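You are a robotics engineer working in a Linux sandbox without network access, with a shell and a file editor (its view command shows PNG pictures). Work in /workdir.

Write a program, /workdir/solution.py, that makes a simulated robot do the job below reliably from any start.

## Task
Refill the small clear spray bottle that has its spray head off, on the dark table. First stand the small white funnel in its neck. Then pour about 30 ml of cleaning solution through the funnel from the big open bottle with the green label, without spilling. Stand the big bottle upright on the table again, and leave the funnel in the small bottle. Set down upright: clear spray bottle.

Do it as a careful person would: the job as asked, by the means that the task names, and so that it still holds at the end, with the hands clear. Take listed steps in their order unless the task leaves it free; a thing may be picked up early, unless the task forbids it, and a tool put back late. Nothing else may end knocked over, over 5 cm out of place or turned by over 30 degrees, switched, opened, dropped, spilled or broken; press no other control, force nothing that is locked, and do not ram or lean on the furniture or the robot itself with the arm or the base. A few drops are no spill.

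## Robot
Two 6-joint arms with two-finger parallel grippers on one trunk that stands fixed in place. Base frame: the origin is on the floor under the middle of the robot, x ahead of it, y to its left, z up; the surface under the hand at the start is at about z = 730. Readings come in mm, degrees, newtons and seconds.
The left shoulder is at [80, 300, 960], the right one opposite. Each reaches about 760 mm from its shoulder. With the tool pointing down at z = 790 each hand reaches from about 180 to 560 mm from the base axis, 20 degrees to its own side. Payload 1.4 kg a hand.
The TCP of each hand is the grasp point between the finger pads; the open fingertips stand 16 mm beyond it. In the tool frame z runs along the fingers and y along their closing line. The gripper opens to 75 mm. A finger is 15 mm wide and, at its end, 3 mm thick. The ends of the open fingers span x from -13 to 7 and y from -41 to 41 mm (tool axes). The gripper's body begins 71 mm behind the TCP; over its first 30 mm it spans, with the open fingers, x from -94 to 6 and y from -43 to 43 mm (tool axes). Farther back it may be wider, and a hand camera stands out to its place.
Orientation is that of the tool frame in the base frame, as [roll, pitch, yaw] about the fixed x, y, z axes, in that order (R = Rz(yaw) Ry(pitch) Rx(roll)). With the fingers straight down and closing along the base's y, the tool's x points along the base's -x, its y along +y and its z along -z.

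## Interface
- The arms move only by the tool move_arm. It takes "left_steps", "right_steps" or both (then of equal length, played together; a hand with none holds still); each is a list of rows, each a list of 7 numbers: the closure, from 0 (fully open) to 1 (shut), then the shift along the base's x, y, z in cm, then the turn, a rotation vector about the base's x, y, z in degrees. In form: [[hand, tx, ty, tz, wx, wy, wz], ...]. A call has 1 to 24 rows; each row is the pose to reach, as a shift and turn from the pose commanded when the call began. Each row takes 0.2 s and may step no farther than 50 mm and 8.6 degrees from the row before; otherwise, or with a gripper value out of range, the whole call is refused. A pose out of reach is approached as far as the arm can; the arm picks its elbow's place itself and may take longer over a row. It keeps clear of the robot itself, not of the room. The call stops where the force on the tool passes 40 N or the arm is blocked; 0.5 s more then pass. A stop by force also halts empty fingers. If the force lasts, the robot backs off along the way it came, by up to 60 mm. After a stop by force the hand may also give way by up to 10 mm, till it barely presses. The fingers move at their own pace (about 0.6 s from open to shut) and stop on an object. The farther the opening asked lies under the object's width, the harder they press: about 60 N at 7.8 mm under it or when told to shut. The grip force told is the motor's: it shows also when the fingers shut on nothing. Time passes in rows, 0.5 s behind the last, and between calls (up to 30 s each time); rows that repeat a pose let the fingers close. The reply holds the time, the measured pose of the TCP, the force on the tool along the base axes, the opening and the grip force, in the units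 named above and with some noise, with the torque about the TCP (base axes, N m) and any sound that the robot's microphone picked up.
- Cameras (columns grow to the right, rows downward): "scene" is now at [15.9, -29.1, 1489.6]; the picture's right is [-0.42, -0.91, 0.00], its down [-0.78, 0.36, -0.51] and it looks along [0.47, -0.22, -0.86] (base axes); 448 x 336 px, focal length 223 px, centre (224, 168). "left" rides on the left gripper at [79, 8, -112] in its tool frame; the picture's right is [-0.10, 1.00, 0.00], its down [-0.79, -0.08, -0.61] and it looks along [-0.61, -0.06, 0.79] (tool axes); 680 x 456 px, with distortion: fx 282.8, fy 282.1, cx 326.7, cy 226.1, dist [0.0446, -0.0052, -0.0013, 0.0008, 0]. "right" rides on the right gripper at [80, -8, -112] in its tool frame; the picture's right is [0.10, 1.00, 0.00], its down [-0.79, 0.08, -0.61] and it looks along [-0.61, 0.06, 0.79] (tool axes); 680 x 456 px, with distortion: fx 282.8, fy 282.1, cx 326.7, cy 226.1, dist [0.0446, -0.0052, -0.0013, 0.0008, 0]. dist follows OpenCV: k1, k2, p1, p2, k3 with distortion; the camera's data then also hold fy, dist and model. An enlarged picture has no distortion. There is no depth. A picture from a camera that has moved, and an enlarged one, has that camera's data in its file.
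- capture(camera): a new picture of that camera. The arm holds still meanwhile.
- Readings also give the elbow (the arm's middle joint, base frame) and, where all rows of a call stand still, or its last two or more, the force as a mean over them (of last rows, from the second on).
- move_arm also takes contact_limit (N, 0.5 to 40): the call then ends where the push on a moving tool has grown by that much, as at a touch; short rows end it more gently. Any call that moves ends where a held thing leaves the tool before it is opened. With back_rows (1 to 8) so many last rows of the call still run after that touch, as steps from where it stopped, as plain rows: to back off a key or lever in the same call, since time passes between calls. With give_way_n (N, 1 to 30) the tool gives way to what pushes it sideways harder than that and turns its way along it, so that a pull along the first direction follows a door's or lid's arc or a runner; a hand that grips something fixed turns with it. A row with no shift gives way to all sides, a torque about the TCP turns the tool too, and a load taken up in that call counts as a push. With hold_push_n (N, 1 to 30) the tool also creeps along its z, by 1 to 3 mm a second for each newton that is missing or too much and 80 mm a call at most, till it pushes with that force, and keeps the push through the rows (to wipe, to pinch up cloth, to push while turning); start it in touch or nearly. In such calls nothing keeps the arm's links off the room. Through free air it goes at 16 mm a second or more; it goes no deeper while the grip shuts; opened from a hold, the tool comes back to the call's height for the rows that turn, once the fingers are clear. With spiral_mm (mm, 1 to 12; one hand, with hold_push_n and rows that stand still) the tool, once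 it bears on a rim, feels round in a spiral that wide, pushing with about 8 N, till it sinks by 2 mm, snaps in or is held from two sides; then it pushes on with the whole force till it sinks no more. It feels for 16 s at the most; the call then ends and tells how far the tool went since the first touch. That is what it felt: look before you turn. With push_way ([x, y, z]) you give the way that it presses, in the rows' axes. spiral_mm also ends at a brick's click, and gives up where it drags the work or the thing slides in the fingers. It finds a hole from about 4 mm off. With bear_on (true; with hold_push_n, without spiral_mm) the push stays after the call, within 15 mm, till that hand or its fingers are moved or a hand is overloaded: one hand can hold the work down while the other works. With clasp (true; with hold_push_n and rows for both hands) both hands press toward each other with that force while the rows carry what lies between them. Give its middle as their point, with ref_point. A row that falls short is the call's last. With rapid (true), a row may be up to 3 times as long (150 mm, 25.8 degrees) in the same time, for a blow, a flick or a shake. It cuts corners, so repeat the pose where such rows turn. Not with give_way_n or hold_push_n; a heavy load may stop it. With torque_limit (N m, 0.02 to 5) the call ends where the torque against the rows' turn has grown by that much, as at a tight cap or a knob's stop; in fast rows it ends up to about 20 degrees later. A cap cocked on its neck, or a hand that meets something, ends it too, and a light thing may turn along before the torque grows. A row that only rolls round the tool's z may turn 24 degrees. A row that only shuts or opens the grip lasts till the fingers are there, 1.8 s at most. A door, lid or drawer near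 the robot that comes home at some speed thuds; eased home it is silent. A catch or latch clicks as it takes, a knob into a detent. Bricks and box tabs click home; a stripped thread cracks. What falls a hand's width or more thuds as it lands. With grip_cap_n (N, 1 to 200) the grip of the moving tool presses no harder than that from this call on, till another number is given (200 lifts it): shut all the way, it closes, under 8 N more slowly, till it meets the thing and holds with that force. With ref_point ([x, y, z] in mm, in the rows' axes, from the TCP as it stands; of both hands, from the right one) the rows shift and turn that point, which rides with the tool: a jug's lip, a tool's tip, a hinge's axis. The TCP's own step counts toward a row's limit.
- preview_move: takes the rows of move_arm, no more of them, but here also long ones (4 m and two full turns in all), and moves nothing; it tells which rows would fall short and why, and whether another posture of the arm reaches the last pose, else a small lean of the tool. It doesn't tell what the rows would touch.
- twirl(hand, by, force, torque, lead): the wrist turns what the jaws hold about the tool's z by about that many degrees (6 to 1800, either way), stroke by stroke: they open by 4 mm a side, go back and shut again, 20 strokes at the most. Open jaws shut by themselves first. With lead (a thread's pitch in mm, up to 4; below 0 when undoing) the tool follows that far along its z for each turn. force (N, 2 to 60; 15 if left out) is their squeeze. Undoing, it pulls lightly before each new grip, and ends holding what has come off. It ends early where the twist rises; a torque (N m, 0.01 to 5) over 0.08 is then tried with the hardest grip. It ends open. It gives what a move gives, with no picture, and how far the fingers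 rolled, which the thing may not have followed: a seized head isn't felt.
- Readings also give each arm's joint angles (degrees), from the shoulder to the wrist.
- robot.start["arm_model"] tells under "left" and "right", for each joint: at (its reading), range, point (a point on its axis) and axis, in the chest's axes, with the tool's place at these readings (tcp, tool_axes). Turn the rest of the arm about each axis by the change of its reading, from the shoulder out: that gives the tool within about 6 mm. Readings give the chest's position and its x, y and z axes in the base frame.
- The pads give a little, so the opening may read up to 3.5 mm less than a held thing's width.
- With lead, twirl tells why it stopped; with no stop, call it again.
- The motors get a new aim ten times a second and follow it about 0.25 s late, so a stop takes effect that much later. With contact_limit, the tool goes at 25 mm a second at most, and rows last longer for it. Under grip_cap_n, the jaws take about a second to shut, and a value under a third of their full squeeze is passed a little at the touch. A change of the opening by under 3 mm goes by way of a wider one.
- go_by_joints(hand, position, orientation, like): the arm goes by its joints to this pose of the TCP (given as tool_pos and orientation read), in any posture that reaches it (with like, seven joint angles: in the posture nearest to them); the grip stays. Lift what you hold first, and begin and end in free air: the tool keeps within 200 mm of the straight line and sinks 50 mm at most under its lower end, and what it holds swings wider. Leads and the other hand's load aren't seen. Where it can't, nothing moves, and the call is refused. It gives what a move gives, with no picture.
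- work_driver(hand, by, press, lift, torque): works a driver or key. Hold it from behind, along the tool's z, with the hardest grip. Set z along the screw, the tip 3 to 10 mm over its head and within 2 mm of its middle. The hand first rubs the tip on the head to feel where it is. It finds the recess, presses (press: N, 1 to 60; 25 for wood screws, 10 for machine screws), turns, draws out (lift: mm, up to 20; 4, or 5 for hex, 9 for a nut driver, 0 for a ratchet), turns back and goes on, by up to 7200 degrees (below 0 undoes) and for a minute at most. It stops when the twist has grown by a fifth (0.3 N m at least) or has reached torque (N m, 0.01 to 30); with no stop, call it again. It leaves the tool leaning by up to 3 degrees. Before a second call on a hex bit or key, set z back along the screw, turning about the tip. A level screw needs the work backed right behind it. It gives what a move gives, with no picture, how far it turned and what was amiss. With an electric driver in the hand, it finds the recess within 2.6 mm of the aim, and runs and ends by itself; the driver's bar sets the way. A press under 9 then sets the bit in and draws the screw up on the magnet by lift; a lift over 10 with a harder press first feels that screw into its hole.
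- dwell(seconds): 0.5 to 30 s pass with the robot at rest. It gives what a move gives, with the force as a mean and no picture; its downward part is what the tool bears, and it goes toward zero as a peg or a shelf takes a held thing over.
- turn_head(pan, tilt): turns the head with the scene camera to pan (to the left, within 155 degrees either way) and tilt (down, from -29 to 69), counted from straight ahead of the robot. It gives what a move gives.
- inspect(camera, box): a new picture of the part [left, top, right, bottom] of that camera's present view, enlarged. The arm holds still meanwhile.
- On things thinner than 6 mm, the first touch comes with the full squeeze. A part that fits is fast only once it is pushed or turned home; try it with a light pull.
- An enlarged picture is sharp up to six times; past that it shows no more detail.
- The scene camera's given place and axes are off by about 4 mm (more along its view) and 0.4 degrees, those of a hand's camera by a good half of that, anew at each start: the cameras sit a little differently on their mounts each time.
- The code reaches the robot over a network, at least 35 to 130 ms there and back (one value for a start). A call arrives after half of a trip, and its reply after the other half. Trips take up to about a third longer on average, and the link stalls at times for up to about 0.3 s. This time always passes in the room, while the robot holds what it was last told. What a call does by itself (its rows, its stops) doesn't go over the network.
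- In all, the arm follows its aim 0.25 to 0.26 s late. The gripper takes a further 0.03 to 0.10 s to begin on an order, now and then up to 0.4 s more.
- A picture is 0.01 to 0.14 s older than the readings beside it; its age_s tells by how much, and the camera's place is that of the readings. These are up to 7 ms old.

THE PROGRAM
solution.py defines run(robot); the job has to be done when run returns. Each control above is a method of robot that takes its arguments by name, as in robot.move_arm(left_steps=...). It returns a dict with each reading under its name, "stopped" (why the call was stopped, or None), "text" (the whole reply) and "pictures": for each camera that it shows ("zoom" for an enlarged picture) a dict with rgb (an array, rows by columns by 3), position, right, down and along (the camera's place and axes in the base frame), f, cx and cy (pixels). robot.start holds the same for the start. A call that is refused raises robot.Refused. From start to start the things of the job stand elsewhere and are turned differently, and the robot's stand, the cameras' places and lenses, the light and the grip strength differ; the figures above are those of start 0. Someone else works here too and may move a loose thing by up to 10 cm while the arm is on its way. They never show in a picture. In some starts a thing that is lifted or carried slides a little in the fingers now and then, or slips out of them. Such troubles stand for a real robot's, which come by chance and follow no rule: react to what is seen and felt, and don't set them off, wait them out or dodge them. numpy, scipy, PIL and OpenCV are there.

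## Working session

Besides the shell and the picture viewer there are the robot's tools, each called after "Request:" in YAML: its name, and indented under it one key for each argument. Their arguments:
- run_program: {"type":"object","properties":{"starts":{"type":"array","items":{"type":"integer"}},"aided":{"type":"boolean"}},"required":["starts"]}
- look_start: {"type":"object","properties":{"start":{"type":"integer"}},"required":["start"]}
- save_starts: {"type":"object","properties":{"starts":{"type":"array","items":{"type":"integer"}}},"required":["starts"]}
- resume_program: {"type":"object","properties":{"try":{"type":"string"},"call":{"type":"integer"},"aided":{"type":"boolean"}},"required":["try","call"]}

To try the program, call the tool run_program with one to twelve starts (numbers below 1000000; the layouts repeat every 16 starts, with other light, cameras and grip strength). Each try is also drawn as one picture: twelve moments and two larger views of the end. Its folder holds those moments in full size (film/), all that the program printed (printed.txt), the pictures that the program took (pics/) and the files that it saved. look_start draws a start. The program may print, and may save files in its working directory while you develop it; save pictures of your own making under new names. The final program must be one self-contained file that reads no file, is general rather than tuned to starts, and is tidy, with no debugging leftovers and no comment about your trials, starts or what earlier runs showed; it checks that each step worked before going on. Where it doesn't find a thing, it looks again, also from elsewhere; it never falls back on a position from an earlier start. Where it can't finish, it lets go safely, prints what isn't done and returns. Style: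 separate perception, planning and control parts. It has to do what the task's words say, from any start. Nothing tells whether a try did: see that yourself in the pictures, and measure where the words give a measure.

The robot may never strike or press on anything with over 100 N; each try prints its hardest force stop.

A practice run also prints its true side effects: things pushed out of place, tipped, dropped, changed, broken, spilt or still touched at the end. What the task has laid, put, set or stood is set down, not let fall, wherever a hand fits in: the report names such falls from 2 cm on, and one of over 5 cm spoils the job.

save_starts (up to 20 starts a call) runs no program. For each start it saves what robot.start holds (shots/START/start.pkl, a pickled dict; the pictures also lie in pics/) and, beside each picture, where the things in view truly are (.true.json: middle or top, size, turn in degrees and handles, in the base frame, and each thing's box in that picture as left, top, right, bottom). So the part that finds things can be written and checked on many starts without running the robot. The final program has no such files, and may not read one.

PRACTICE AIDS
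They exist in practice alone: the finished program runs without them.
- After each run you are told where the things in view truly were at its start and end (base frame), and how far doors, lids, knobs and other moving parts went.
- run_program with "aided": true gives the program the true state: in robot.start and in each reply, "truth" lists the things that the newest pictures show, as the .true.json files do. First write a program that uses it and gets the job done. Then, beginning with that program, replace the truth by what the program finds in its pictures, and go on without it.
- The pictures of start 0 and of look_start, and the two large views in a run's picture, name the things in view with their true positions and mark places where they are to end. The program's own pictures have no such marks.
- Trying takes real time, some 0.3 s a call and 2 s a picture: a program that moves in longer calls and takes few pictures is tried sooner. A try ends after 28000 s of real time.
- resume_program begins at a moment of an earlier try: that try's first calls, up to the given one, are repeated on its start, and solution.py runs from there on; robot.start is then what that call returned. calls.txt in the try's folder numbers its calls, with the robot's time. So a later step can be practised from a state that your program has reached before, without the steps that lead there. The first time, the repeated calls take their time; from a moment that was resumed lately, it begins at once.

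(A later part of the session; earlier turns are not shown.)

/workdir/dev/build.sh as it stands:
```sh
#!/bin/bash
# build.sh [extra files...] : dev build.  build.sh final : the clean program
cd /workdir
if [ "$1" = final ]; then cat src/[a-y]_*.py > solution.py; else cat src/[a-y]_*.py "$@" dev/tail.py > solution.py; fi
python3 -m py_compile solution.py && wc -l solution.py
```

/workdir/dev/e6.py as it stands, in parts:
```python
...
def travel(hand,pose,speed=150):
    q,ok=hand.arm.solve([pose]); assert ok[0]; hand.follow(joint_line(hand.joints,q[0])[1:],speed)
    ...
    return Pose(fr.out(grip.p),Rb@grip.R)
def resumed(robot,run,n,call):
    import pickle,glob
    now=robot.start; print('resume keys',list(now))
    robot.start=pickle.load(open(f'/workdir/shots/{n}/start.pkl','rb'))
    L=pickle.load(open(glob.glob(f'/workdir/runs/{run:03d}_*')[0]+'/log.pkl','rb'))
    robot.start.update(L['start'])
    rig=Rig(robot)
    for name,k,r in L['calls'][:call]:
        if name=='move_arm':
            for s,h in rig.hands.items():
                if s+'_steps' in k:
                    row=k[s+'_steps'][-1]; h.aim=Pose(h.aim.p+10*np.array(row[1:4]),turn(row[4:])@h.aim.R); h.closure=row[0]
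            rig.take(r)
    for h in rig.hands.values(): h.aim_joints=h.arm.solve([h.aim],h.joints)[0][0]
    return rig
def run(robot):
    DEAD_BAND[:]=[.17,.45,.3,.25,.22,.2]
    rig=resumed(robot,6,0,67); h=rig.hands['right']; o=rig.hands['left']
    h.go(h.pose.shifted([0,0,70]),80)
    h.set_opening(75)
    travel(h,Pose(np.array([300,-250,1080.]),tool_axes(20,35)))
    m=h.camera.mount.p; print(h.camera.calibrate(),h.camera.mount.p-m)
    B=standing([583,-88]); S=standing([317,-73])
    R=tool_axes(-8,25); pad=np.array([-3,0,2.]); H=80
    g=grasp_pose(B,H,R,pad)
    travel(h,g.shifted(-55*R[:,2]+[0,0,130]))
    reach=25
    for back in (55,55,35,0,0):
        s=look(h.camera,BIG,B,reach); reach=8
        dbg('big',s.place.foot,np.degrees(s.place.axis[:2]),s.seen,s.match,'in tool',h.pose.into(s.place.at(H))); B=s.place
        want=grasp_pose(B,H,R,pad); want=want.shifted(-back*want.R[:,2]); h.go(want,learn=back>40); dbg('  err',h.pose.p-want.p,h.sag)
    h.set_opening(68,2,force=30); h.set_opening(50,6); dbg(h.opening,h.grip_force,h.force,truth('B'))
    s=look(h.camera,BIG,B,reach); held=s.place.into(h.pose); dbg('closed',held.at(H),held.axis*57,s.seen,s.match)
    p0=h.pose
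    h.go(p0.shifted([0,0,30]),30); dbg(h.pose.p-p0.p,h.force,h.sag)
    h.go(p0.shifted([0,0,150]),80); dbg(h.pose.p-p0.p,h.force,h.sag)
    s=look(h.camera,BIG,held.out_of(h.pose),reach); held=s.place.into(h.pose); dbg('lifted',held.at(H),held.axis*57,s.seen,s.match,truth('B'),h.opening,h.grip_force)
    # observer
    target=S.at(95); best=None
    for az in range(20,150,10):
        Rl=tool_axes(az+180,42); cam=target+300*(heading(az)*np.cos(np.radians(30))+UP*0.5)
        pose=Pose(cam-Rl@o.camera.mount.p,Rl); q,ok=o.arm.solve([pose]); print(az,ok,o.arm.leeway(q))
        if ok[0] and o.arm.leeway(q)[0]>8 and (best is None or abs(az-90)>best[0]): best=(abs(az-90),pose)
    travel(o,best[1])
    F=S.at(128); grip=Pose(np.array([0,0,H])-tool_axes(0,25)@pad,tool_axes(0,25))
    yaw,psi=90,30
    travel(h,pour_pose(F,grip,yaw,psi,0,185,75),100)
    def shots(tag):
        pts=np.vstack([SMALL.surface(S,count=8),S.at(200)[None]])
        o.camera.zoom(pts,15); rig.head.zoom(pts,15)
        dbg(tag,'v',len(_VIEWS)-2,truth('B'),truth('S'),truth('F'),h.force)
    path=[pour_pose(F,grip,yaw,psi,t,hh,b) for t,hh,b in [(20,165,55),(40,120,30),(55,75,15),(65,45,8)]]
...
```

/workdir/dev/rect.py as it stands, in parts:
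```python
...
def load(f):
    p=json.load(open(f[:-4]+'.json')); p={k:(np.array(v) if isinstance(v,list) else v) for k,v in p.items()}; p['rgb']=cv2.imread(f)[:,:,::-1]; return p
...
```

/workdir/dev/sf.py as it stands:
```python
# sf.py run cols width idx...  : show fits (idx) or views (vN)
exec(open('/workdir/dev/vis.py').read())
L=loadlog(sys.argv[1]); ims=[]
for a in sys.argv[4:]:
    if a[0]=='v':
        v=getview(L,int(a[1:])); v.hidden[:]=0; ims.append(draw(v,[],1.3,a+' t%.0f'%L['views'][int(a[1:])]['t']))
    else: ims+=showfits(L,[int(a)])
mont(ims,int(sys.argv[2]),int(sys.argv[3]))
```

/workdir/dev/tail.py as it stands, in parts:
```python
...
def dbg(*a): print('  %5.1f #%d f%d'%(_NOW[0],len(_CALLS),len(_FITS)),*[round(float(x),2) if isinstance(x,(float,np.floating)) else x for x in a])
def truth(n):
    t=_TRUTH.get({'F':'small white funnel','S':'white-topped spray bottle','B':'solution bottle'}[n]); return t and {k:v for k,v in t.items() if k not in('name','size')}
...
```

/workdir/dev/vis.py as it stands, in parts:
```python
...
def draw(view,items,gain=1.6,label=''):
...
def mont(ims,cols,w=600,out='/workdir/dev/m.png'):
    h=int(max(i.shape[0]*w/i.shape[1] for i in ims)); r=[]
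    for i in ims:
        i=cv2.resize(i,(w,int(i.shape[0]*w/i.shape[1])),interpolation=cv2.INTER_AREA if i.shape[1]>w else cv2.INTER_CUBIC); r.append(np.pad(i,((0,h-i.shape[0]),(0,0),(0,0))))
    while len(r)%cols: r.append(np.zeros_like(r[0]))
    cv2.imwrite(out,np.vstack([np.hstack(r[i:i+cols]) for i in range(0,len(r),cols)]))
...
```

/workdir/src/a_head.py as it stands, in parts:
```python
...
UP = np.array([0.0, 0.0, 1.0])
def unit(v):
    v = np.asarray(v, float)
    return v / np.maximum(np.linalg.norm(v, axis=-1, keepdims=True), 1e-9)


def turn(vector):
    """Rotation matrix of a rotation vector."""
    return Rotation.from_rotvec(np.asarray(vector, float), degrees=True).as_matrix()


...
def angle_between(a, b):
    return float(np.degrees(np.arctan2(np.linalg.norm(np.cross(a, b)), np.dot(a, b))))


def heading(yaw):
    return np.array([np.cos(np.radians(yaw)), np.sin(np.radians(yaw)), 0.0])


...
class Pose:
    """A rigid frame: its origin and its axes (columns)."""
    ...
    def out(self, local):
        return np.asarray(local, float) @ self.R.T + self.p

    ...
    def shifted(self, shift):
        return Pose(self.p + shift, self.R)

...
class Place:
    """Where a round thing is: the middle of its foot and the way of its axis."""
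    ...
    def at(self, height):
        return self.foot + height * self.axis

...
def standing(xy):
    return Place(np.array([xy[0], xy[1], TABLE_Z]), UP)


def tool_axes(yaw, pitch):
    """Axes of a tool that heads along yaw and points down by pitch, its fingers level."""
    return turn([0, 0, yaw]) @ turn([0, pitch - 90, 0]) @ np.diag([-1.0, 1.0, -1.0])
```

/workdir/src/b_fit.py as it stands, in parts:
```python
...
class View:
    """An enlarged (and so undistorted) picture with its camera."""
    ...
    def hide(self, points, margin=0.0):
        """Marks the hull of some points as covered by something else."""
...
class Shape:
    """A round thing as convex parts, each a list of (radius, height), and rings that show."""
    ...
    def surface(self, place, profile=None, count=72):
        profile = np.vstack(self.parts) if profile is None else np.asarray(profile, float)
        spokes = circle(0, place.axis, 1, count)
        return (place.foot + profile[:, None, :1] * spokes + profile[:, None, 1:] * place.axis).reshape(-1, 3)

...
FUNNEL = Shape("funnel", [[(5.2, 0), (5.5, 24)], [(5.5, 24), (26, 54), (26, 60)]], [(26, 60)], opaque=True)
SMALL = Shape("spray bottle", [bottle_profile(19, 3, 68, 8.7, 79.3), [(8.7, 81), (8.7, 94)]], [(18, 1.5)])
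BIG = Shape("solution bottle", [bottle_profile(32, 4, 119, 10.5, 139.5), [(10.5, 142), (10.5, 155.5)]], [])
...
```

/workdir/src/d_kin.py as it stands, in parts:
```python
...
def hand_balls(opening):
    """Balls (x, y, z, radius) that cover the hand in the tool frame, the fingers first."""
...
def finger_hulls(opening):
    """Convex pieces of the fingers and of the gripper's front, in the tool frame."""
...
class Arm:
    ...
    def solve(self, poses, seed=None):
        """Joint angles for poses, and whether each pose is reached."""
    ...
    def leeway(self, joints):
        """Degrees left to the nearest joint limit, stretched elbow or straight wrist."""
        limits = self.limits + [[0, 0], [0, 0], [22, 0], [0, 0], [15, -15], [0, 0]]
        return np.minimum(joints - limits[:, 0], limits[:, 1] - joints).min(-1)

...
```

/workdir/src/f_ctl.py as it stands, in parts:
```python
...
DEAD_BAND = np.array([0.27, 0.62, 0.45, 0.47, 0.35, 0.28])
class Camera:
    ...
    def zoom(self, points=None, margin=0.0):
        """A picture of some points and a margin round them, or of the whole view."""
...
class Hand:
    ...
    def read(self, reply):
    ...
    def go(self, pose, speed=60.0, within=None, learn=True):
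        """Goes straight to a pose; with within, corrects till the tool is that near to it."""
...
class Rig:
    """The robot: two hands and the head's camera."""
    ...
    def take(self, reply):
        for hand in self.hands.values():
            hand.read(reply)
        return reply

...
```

```bash
cd /workdir; cut -c1-190 runs/008_start0/printed.txt; python3 dev/sf.py 8 3 560 1 2 4 5 6 7 v9 v10 v37
```

```text
resume keys ['stopped', 'text', 't', 'left_tool_pos', 'left_orientation', 'left_wrist_force', 'left_ft_torque', 'left_opening', 'left_grip_force', 'left_joint angles', 'left_elbow', 'right_t
True [-0.2  1.8 -0.8]
   88.8 #6 f2 big [588.1 -85.2 738.1] [-2.8  0.3] 0.27 0.86 in tool [103.4   7.3 107.7]
   92.6 #7 f2   err [0.6 0.4 1.6] [-0.  -0.3  0.2  0.3 -0.1 -0. ]
   92.6 #8 f3 big [580.3 -84.7 739.2] [0.2 0.7] 0.88 0.53 in tool [-1.1  0.3 53.1]
   94.3 #9 f3   err [-0.3 -1.  -4.6] [-0.   0.2  0.3 -0.2 -0.  -0. ]
   94.3 #10 f4 big [582.1 -84.2 739.5] [-0.6  0.7] 1.0 0.69 in tool [-7.8  1.6 55.6]
   96.0 #11 f4   err [0.8 0.9 2.4] [-0.   0.2  0.3 -0.2 -0.  -0. ]
   96.0 #12 f5 big [581.1 -87.6 739.1] [2.4 0.8] 0.87 0.46 in tool [-1.5 -3.7 41. ]
   98.0 #13 f5   err [1.5 1.6 4.9] [-0.   0.2  0.3 -0.2 -0.  -0. ]
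   98.0 #14 f6 big [581.5 -88.5 739.2] [0.8 0.6] 0.56 0.65 in tool [ 2.6 -3.   1.6]
   99.6 #15 f6   err [1.3 0.9 2.8] [-0.   0.2  0.3 -0.2 -0.  -0. ]
  102.8 #17 f6 61.9 29.4 [-1.8 -0.5  1.7] {'centre': [583.0, -88.0, 808.0], 'yaw': 130.0, 'tilt': 0, 'foot_top_z': [730.0, 886.0]}
  102.8 #18 f7 closed [ 1.6 -0.2  0.6] [-51.6   0.3 -24.1] 0.38 0.78
  105.5 #19 f7 [-10.3  -6.    5.4] [ 4.4  3.9 -8.1] [-0.   1.2  0.4  0.8 -0.  -0. ]
  108.6 #20 f7 [ -6.   -2.3 134.6] [-0.8 -0.8 -5.6] [-0.   1.6  0.8  1.8 -0.  -0.1]
  108.6 #21 f8 lifted [ 1.7 -0.2  0.9] [-51.4   0.3 -24.7] 0.39 0.71 {'centre': [575.0, -91.0, 940.0], 'yaw': 130.0, 'tilt': 3, 'foot_top_z': [861.0, 1020.0]} 62.0 29.1
20 [False] [-22.]
30 [False] [-20.4]
40 [False] [-18.]
50 [False] [0.]
60 [ True] [10.3]
70 [ True] [25.5]
80 [ True] [28.2]
90 [ True] [33.9]
100 [ True] [42.6]
110 [ True] [41.8]
120 [ True] [39.4]
130 [ True] [40.1]
140 [ True] [43.9]
  127.9 #28 f8 65 v 8 {'centre': [317.0, -160.0, 878.0], 'yaw': -172.0, 'tilt': 61, 'foot_top_z': [804.0, 951.0]} {'centre': [318.0, -72.0, 777.0], 'yaw': -176.0, 'tilt': 0, 'foot_top_z': [7
  133.1 #30 f8 tilt read 66.04 [ 0.9  6.3 -0.2]
  133.1 #32 f8 68 v 10 {'centre': [317.0, -163.0, 873.0], 'yaw': -173.0, 'tilt': 65, 'foot_top_z': [803.0, 943.0]} {'centre': [318.0, -72.0, 777.0], 'yaw': -176.0, 'tilt': 0, 'foot_top_z': [
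  137.7 #34 f8 tilt read 68.03 [ 2.   7.  -0.2]
  137.7 #36 f8 70 v 12 {'centre': [318.0, -163.0, 876.0], 'yaw': -174.0, 'tilt': 67, 'foot_top_z': [808.0, 944.0]} {'centre': [318.0, -72.0, 777.0], 'yaw': -176.0, 'tilt': 0, 'foot_top_z': [
  142.2 #38 f8 tilt read 69.73 [ 1.5  7.6 -1.7]
  142.2 #40 f8 72 v 14 {'centre': [318.0, -163.0, 878.0], 'yaw': -174.0, 'tilt': 69, 'foot_top_z': [812.0, 944.0]} {'centre': [318.0, -72.0, 777.0], 'yaw': -176.0, 'tilt': 0, 'foot_top_z': [
  146.4 #42 f8 tilt read 71.09 [ 1.5  6.1 -1.2]
  146.4 #44 f8 73 v 16 {'centre': [318.0, -164.0, 880.0], 'yaw': -174.0, 'tilt': 70, 'foot_top_z': [815.0, 944.0]} {'centre': [318.0, -72.0, 777.0], 'yaw': -176.0, 'tilt': 0, 'foot_top_z': [
  150.5 #46 f8 tilt read 71.75 [ 1.2  7.5 -1.8]
  150.5 #48 f8 74 v 18 {'centre': [318.0, -163.0, 881.0], 'yaw': -175.0, 'tilt': 70, 'foot_top_z': [817.0, 945.0]} {'centre': [318.0, -72.0, 777.0], 'yaw': -176.0, 'tilt': 0, 'foot_top_z': [
  154.7 #50 f8 tilt read 72.5 [ 1.6  8.4 -1.8]
  154.7 #52 f8 75 v 20 {'centre': [318.0, -162.0, 882.0], 'yaw': -175.0, 'tilt': 71, 'foot_top_z': [819.0, 945.0]} {'centre': [318.0, -72.0, 777.0], 'yaw': -176.0, 'tilt': 0, 'foot_top_z': [
  159.0 #54 f8 tilt read 73.49 [ 1.6  7.9 -1.8]
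  159.0 #56 f8 76 v 22 {'centre': [318.0, -163.0, 884.0], 'yaw': -175.0, 'tilt': 72, 'foot_top_z': [821.0, 946.0]} {'centre': [318.0, -72.0, 777.0], 'yaw': -176.0, 'tilt': 0, 'foot_top_z': [
  163.3 #58 f8 tilt read 74.42 [ 1.9  8.3 -2.6]
  163.3 #60 f8 77 v 24 {'centre': [318.0, -163.0, 884.0], 'yaw': -176.0, 'tilt': 73, 'foot_top_z': [823.0, 946.0]} {'centre': [318.0, -72.0, 777.0], 'yaw': -176.0, 'tilt': 0, 'foot_top_z': [
  167.7 #62 f8 tilt read 75.79 [ 1.2  7.8 -1.8]
  167.7 #64 f8 78 v 26 {'centre': [318.0, -163.0, 887.0], 'yaw': -176.0, 'tilt': 74, 'foot_top_z': [827.0, 947.0]} {'centre': [318.0, -72.0, 777.0], 'yaw': -176.0, 'tilt': 0, 'foot_top_z': [
  171.8 #66 f8 tilt read 76.4 [ 1.5  7.8 -2.6]
  171.8 #68 f8 79 v 28 {'centre': [318.0, -163.0, 888.0], 'yaw': -176.0, 'tilt': 75, 'foot_top_z': [829.0, 947.0]} {'centre': [318.0, -72.0, 777.0], 'yaw': -176.0, 'tilt': 0, 'foot_top_z': [
  176.2 #70 f8 tilt read 77.45 [ 1.8  8.4 -3.2]
  176.2 #72 f8 80 v 30 {'centre': [318.0, -162.0, 889.0], 'yaw': -176.0, 'tilt': 76, 'foot_top_z': [830.0, 947.0]} {'centre': [318.0, -72.0, 777.0], 'yaw': -176.0, 'tilt': 0, 'foot_top_z': [
  179.2 #75 f8 wait v 32 {'centre': [318.0, -162.0, 889.0], 'yaw': -176.0, 'tilt': 76, 'foot_top_z': [831.0, 947.0]} {'centre': [318.0, -72.0, 777.0], 'yaw': -176.0, 'tilt': 0, 'foot_top_z':
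  182.4 #78 f8 wait v 34 {'centre': [319.0, -162.0, 889.0], 'yaw': -176.0, 'tilt': 76, 'foot_top_z': [831.0, 947.0]} {'centre': [318.0, -72.0, 777.0], 'yaw': -176.0, 'tilt': 0, 'foot_top_z':
  185.5 #81 f8 wait v 36 {'centre': [319.0, -162.0, 889.0], 'yaw': -176.0, 'tilt': 76, 'foot_top_z': [831.0, 947.0]} {'centre': [318.0, -72.0, 777.0], 'yaw': -176.0, 'tilt': 0, 'foot_top_z':
  189.2 #84 f8 back v 38 {'centre': [317.0, -163.0, 878.0], 'yaw': -172.0, 'tilt': 62, 'foot_top_z': [806.0, 950.0]} {'centre': [318.0, -72.0, 777.0], 'yaw': -176.0, 'tilt': 0, 'foot_top_z':
  193.3 #87 f8 end v 40 {'centre': [317.0, -164.0, 878.0], 'yaw': -172.0, 'tilt': 62, 'foot_top_z': [806.0, 950.0]} {'centre': [318.0, -72.0, 777.0], 'yaw': -176.0, 'tilt': 0, 'foot_top_z': 
real 450 cpu 6
```

View /workdir/runs/008_start0/film.png

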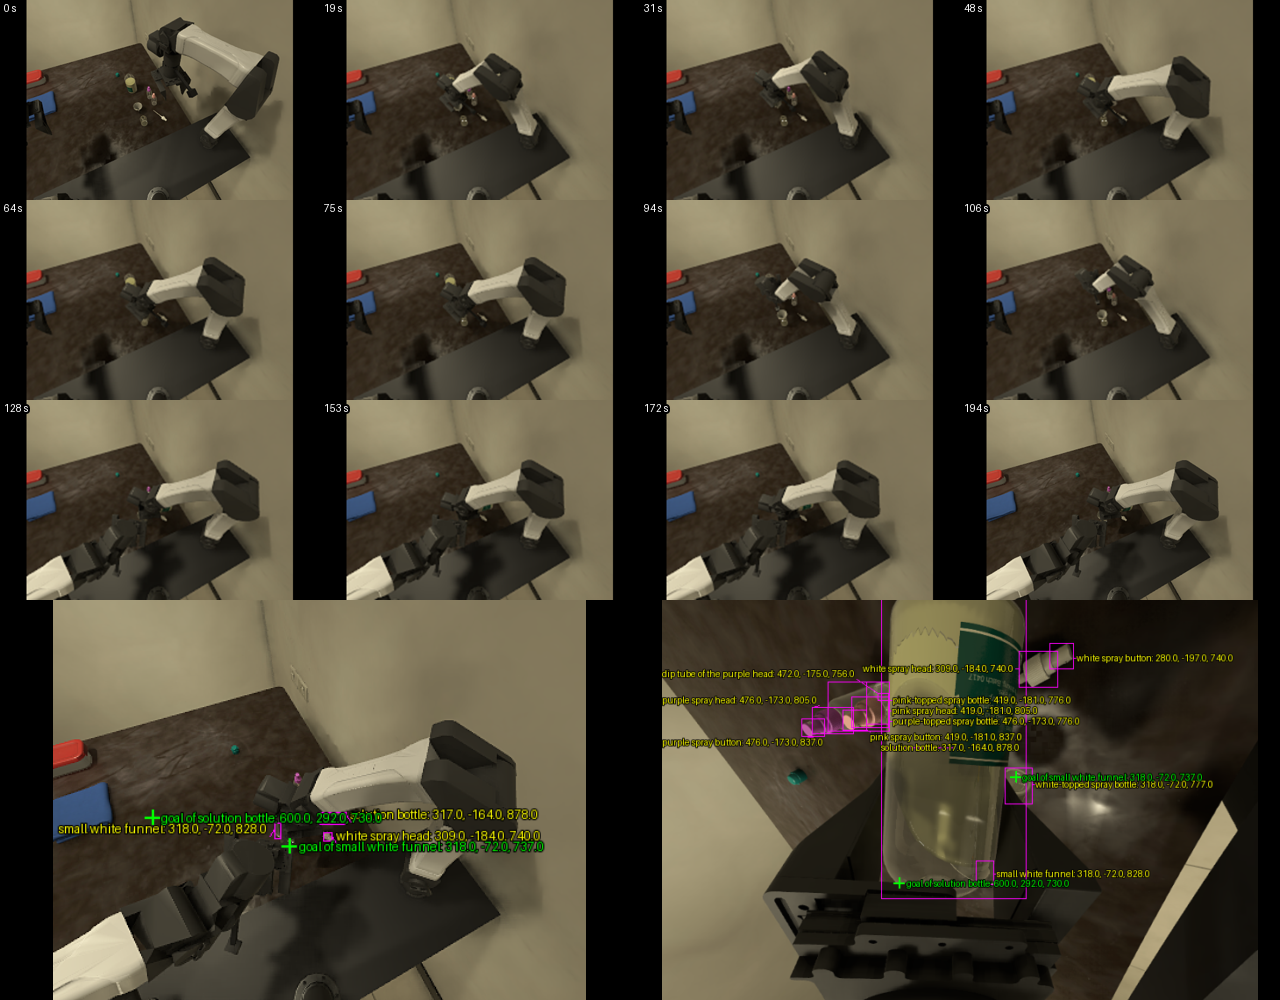

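View /workdir/dev/m.png

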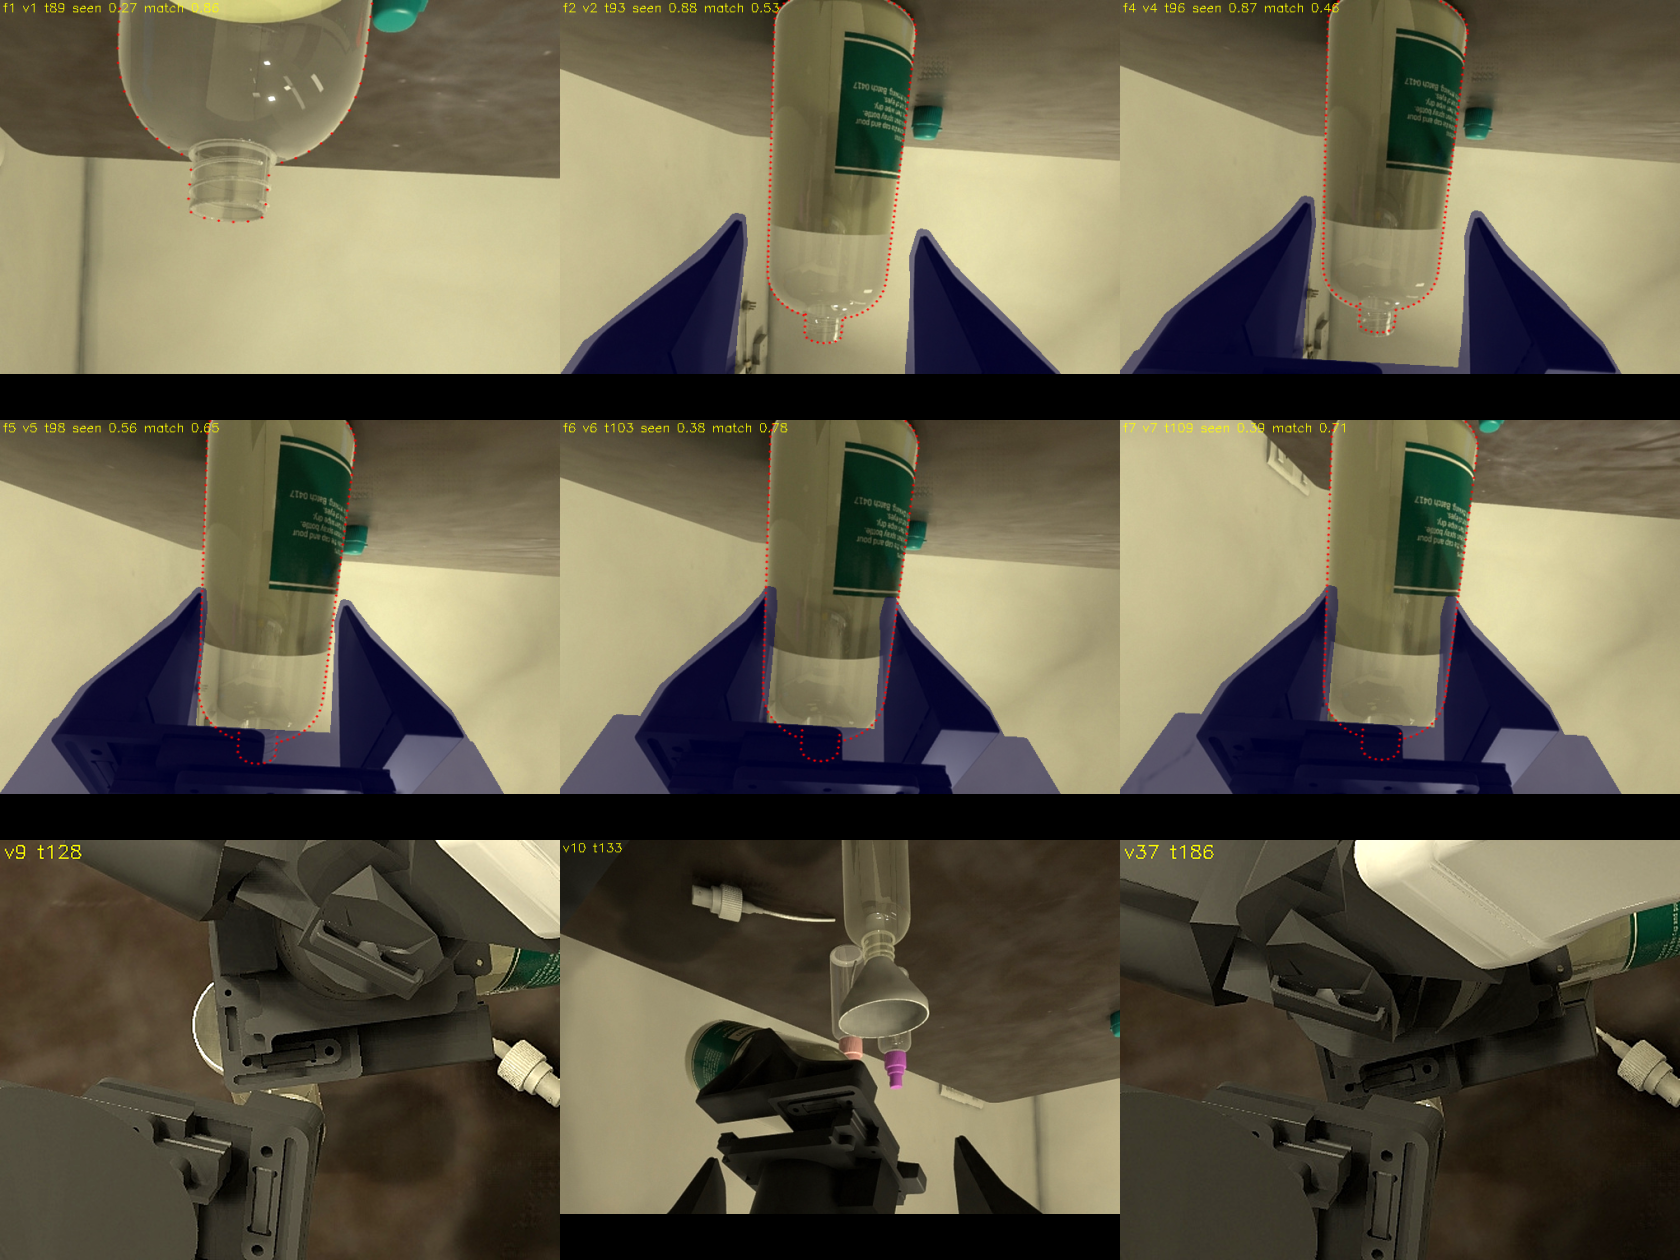

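```bash
cd /workdir; python3 dev/sf.py 8 2 800 v24 v30 v36 v40
```

```text
(no output)
```

View /workdir/dev/m.png

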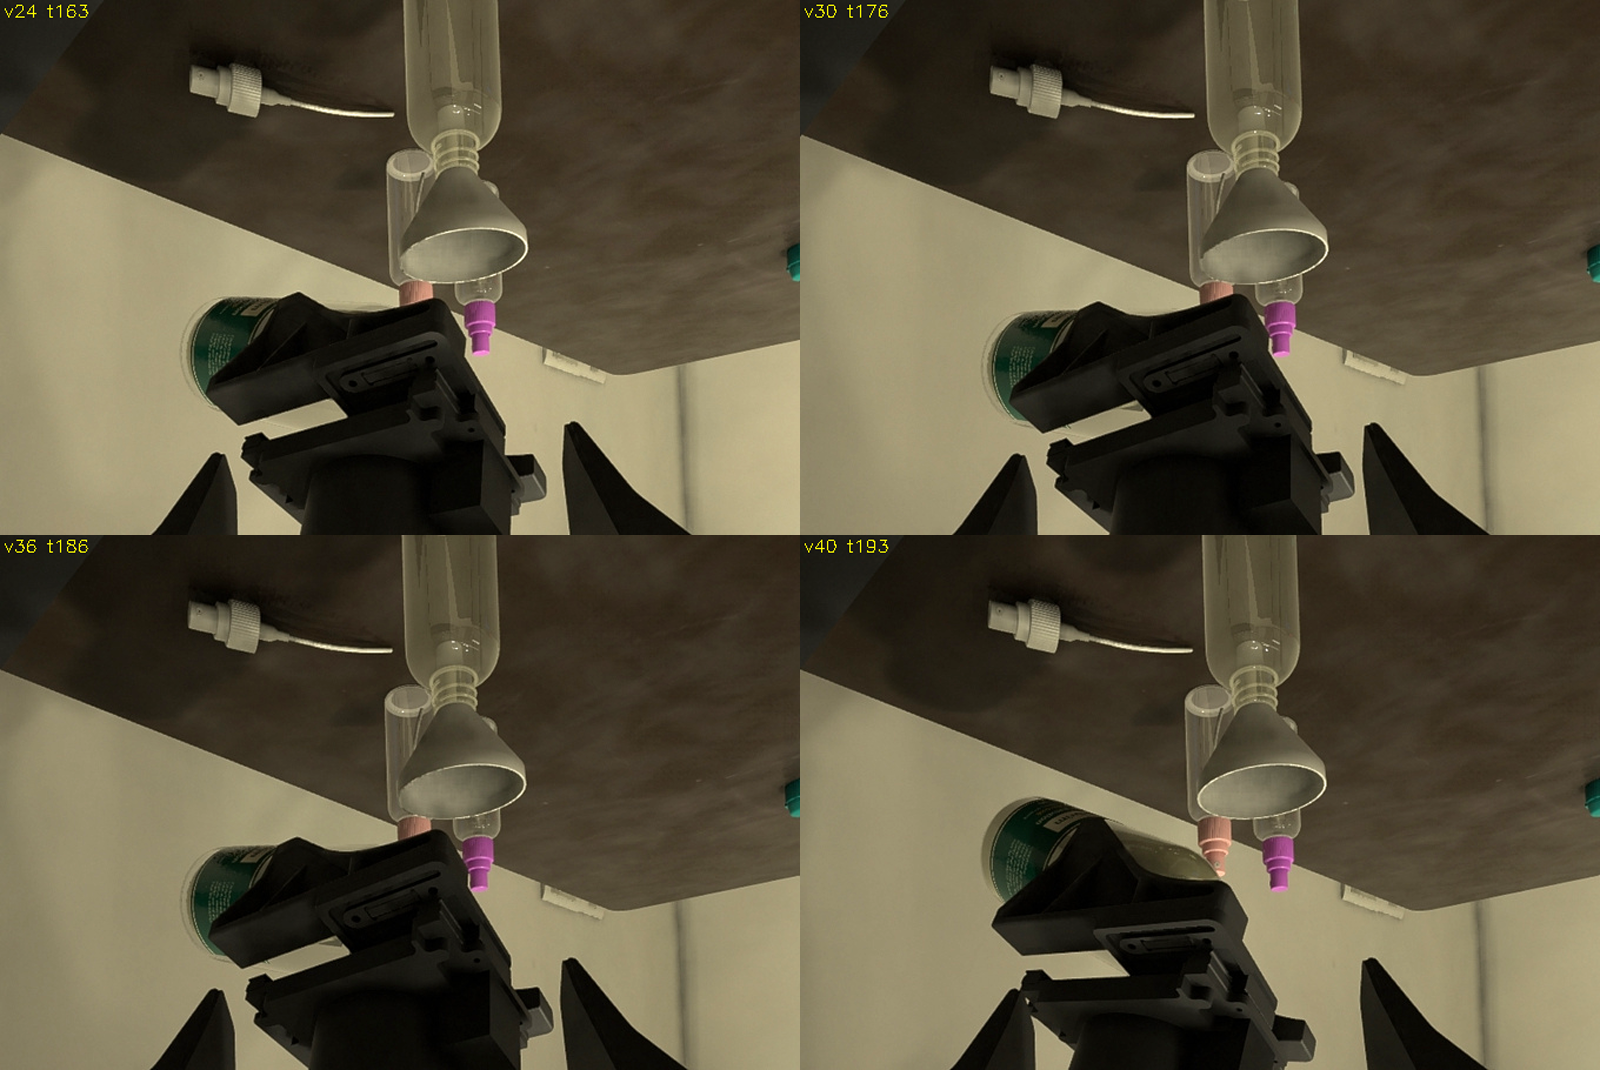

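```bash
cd /workdir; cat > dev/t6.py <<'EOF'
exec(open('/workdir/dev/vis.py').read())
def pour_pose(F,grip,yaw,psi,tilt,height=30,before=5):
    way=heading(yaw); ax=np.cross(UP,way)
    Rb=turn(tilt*ax)@turn([0,0,yaw-psi])
    lip_local=turn([0,0,psi])@np.array([10.5,0,155.5])
    lip=F+UP*height-way*before
    fr=Pose(lip-Rb@lip_local,Rb)
    return Pose(fr.out(grip.p),Rb@grip.R),Place(fr.p,fr.R[:,2])
ims=[]
S=standing([0,0]); F=Place(S.at(67),UP)
for p,H in((15,92),(25,78),(32,62)):
  for psi in (35,45,55,-45):
    grip=Pose(np.array([0,0,H])-tool_axes(0,p)@[-3,0,3],tool_axes(0,p))
    T,B=pour_pose(S.at(128),grip,90,psi,80,32,5)
    cam=T.out([80,-8,-112]); ax=T.R@np.array([[.1,1,0],[-.79,.08,-.61],[-.61,.06,.79]]).T
    v=View(dict(rgb=np.full((456,680,3),90),position=cam,right=ax[:,0],down=ax[:,1],along=ax[:,2],f=283*1.5,cx=327,cy=150))
    for h in finger_hulls(62): v.hide(T.out(h),1)
    for part in BIG.parts: v.hide(BIG.surface(B,part))
    lev=Shape('l',[[(18,2),(18,31)]],[(18,31)])
    hb=hand_balls(62); c=T.out(hb[:,:3]); rim=FUNNEL.surface(F,[(26,60)])
    gap=(np.linalg.norm(c[:,None]-rim,axis=2).min(1)-hb[:,3]).min()
    gb=np.linalg.norm(BIG.surface(B,np.c_[np.interp(np.linspace(0,len(BIG.parts[0])-1,60),np.arange(len(BIG.parts[0])),BIG.parts[0][:,0]),np.interp(np.linspace(0,len(BIG.parts[0])-1,60),np.arange(len(BIG.parts[0])),BIG.parts[0][:,1])])[:,None]-rim,axis=2).min()
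    ims.append(draw(v,[(SMALL,S,(0,0,255)),(FUNNEL,F,(255,255,255)),(lev,S,(0,255,255))],1,'p%d H%d psi%d gap %.0f %.0f'%(p,H,psi,gap,gb)))
mont(ims,4,440)
EOF
python3 dev/t6.py
```

```text
(no output)
```

View /workdir/dev/m.png

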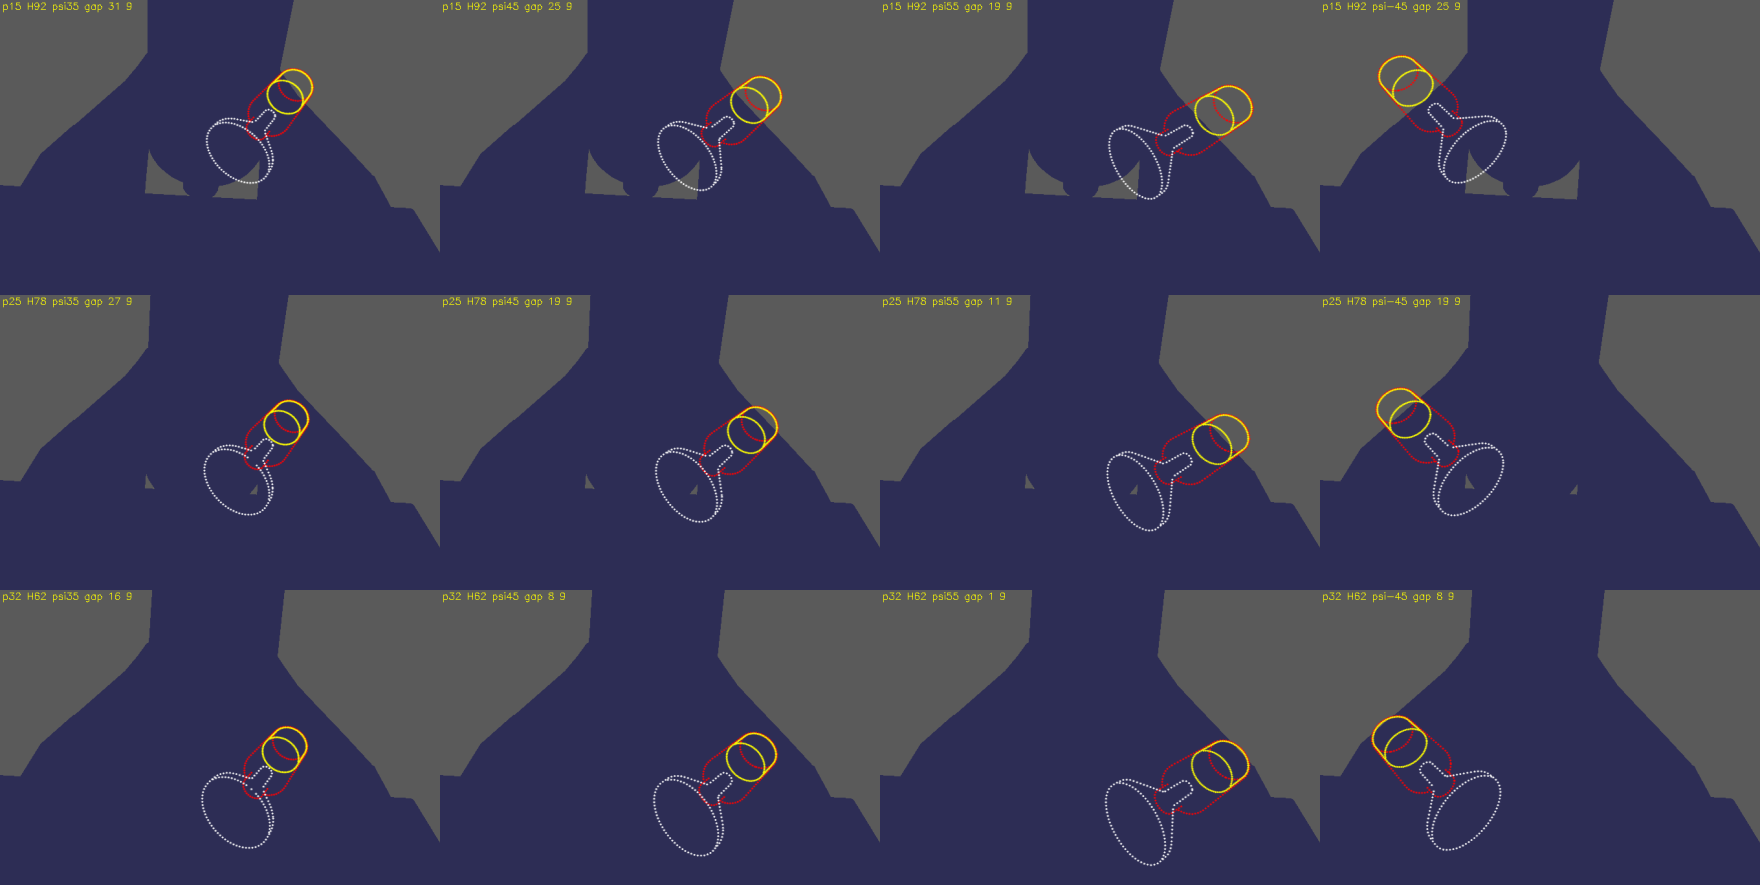

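```bash
cd /workdir; cat > dev/t7.py <<'EOF'
exec(open('/workdir/dev/t6.py').read().split('ims=[]')[0])
ims=[]
S=standing([0,0]); F=Place(S.at(67),UP)
for p,H,psi,el in((20,82,30,8),(20,82,30,20),(20,82,45,12),(20,82,15,12)):
  for daz in (-60,-40,-20,0,20,40):
    grip=Pose(np.array([0,0,H])-tool_axes(0,p)@[-3,0,3],tool_axes(0,p))
    T,B=pour_pose(S.at(128),grip,90,psi,80,32,5)
    cam=S.at(110)+300*(heading(90+daz)*np.cos(np.radians(el))+UP*np.sin(np.radians(el)))
    al=unit(S.at(110)-cam); r=unit(np.cross(al,UP))
    v=View(dict(rgb=np.full((456,400,3),90),position=cam,right=r,down=np.cross(al,r),along=al,f=520,cx=200,cy=228))
    for h in finger_hulls(62):
        P=T.out(h); 
        if ((P-B.at(150))@al).min()<0: v.hide(P,1)
    ims.append(draw(v,[(SMALL,S,(0,0,255)),(FUNNEL,F,(255,255,255)),(BIG,B,(0,255,255))],1,'p%d psi%d el%d daz%d'%(p,psi,el,daz)))
mont(ims,6,300)
EOF
python3 dev/t7.py
```

```text
(no output)
```

View /workdir/dev/m.png

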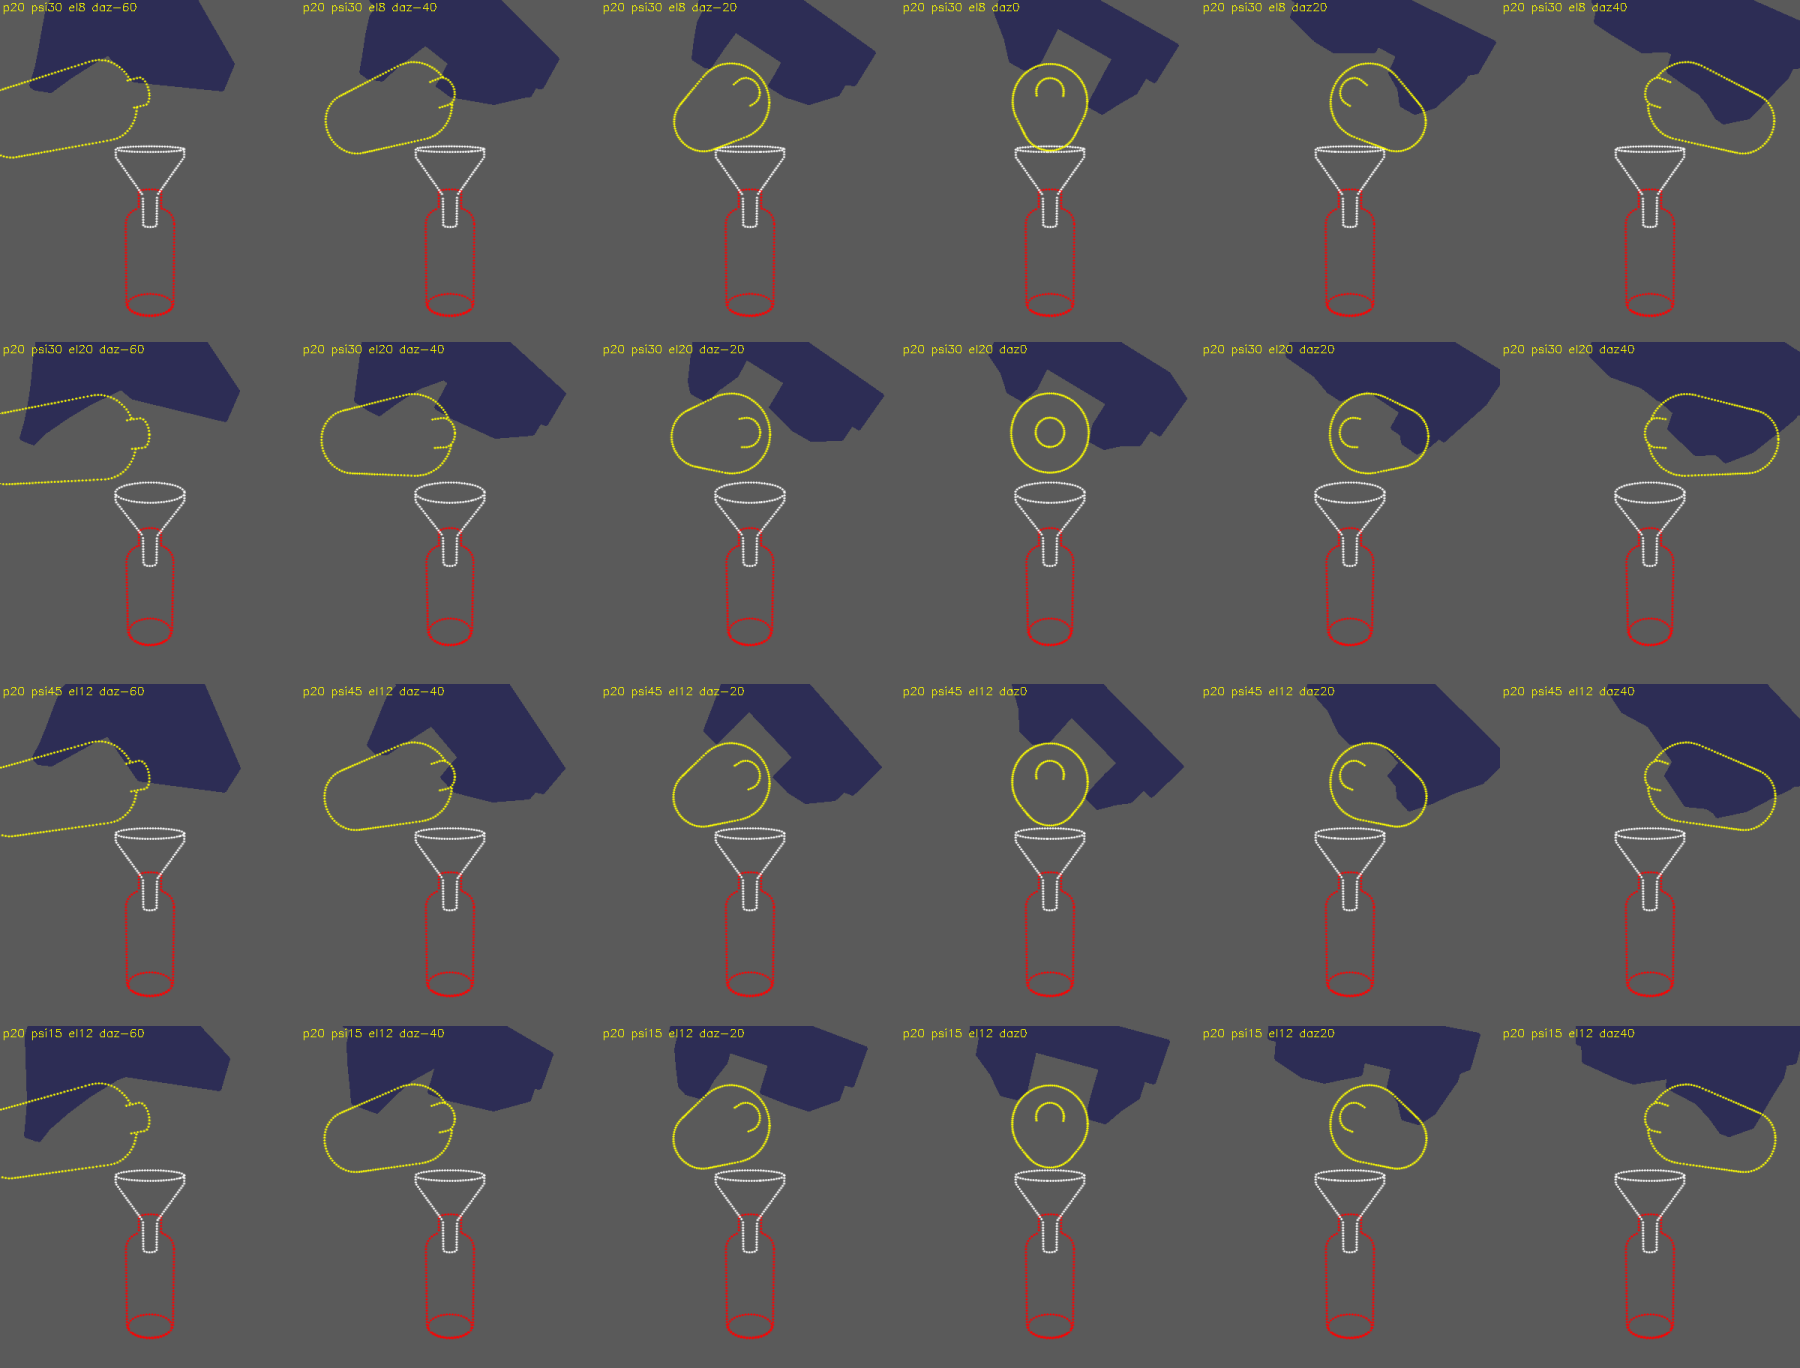

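```bash
cd /workdir; sed -n '66,70p;150,160p' runs/008_start0/calls.txt; python3 - <<'EOF'
s=open('dev/e6.py').read()
head=s[:s.index('def resumed')]
head+='''def resumed(robot,n,*parts):
    import pickle,glob
    robot.start=pickle.load(open(f'/workdir/shots/{n}/start.pkl','rb'))
    calls=[]
    for run,call in parts:
        L=pickle.load(open(glob.glob(f'/workdir/runs/{run:03d}_*')[0]+'/log.pkl','rb'))
        if not calls: robot.start.update(L['start'])
        calls+=L['calls'][:call]
    rig=Rig(robot)
    for name,k,r in calls:
        if name=='move_arm':
            for s,h in rig.hands.items():
                if s+'_steps' in k:
                    row=k[s+'_steps'][-1]; h.aim=Pose(h.aim.p+10*np.array(row[1:4]),turn(row[4:])@h.aim.R); h.closure=row[0]
            rig.take(r)
    for h in rig.hands.values():
        h.aim_joints=h.arm.solve([h.aim],h.joints)[0][0]; h.sag=h.joints-h.aim_joints
    return rig
'''
open('dev/x0.py','w').write(head)
open('dev/e7.py','w').write('''
def run(robot):
    DEAD_BAND[:]=[.17,.45,.3,.25,.22,.2]
    rig=resumed(robot,0,(6,67),(8,85)); h=rig.hands['right']; o=rig.hands['left']
    print(h.sag*10); h.sag=np.array([0,1.6,.8,1.8,0,0])
    h.camera.mount=h.camera.mount.shifted([-.2,1.8,-.8])
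    S=standing([318,-72]); pad=np.array([-3,0,2.]); H=80
    target=S.at(110)
    pts=np.vstack([SMALL.surface(S,count=8),S.at(205)[None]])
    def observe(az,el,D,pitch=32,dy=0):
        Rl=tool_axes(az+180+dy,pitch); cam=target+D*(heading(az)*np.cos(np.radians(el))+UP*np.sin(np.radians(el)))
        pose=Pose(cam-Rl@o.camera.mount.p,Rl); q,ok=o.arm.solve([pose]); print(az,ok,o.arm.leeway(q))
        if ok[0]: travel(o,pose)
        o.camera.zoom(pts,20); dbg('obs',az,el,'v',len(_VIEWS)-1)
    observe(105,15,280); observe(88,12,280,dy=10); observe(60,12,270,dy=30); observe(70,15,280,dy=20)
    F=S.at(128); grip=Pose(np.array([0,0,H])-tool_axes(0,25)@pad,tool_axes(0,25))
    yaw,psi=90,30
    def shots(tag):
        o.camera.zoom(pts,20)
        dbg(tag,'v',len(_VIEWS)-1,truth('B'),h.force)
    for t in (72,77,80,81,82,83,84,85):
        want=pour_pose(F,grip,yaw,psi,t,40,6); h.go(want,20,learn=False)
        dbg('tilt read',angle_between(h.pose.R@grip.R[2],UP),h.pose.p-want.p)
        shots(t)
        if t>=80: rig.take(robot.dwell(seconds=1.5)); shots(t)
    h.camera.zoom()
    h.go(pour_pose(F,grip,yaw,psi,68,45,8),40); shots('back')
    rig.take(robot.dwell(seconds=3.0)); shots('end')
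''')
EOF
dev/build.sh dev/x0.py dev/e7.py
```

```text
66 74.9 s move_arm
67 77.8 s move_arm
68 80.9 s move_arm
69 82.1 s move_arm
70 84.8 s move_arm
150 189.3 s inspect
151 189.5 s inspect
152 193.3 s dwell
153 193.5 s inspect
154 193.7 s inspect
830 solution.py
```

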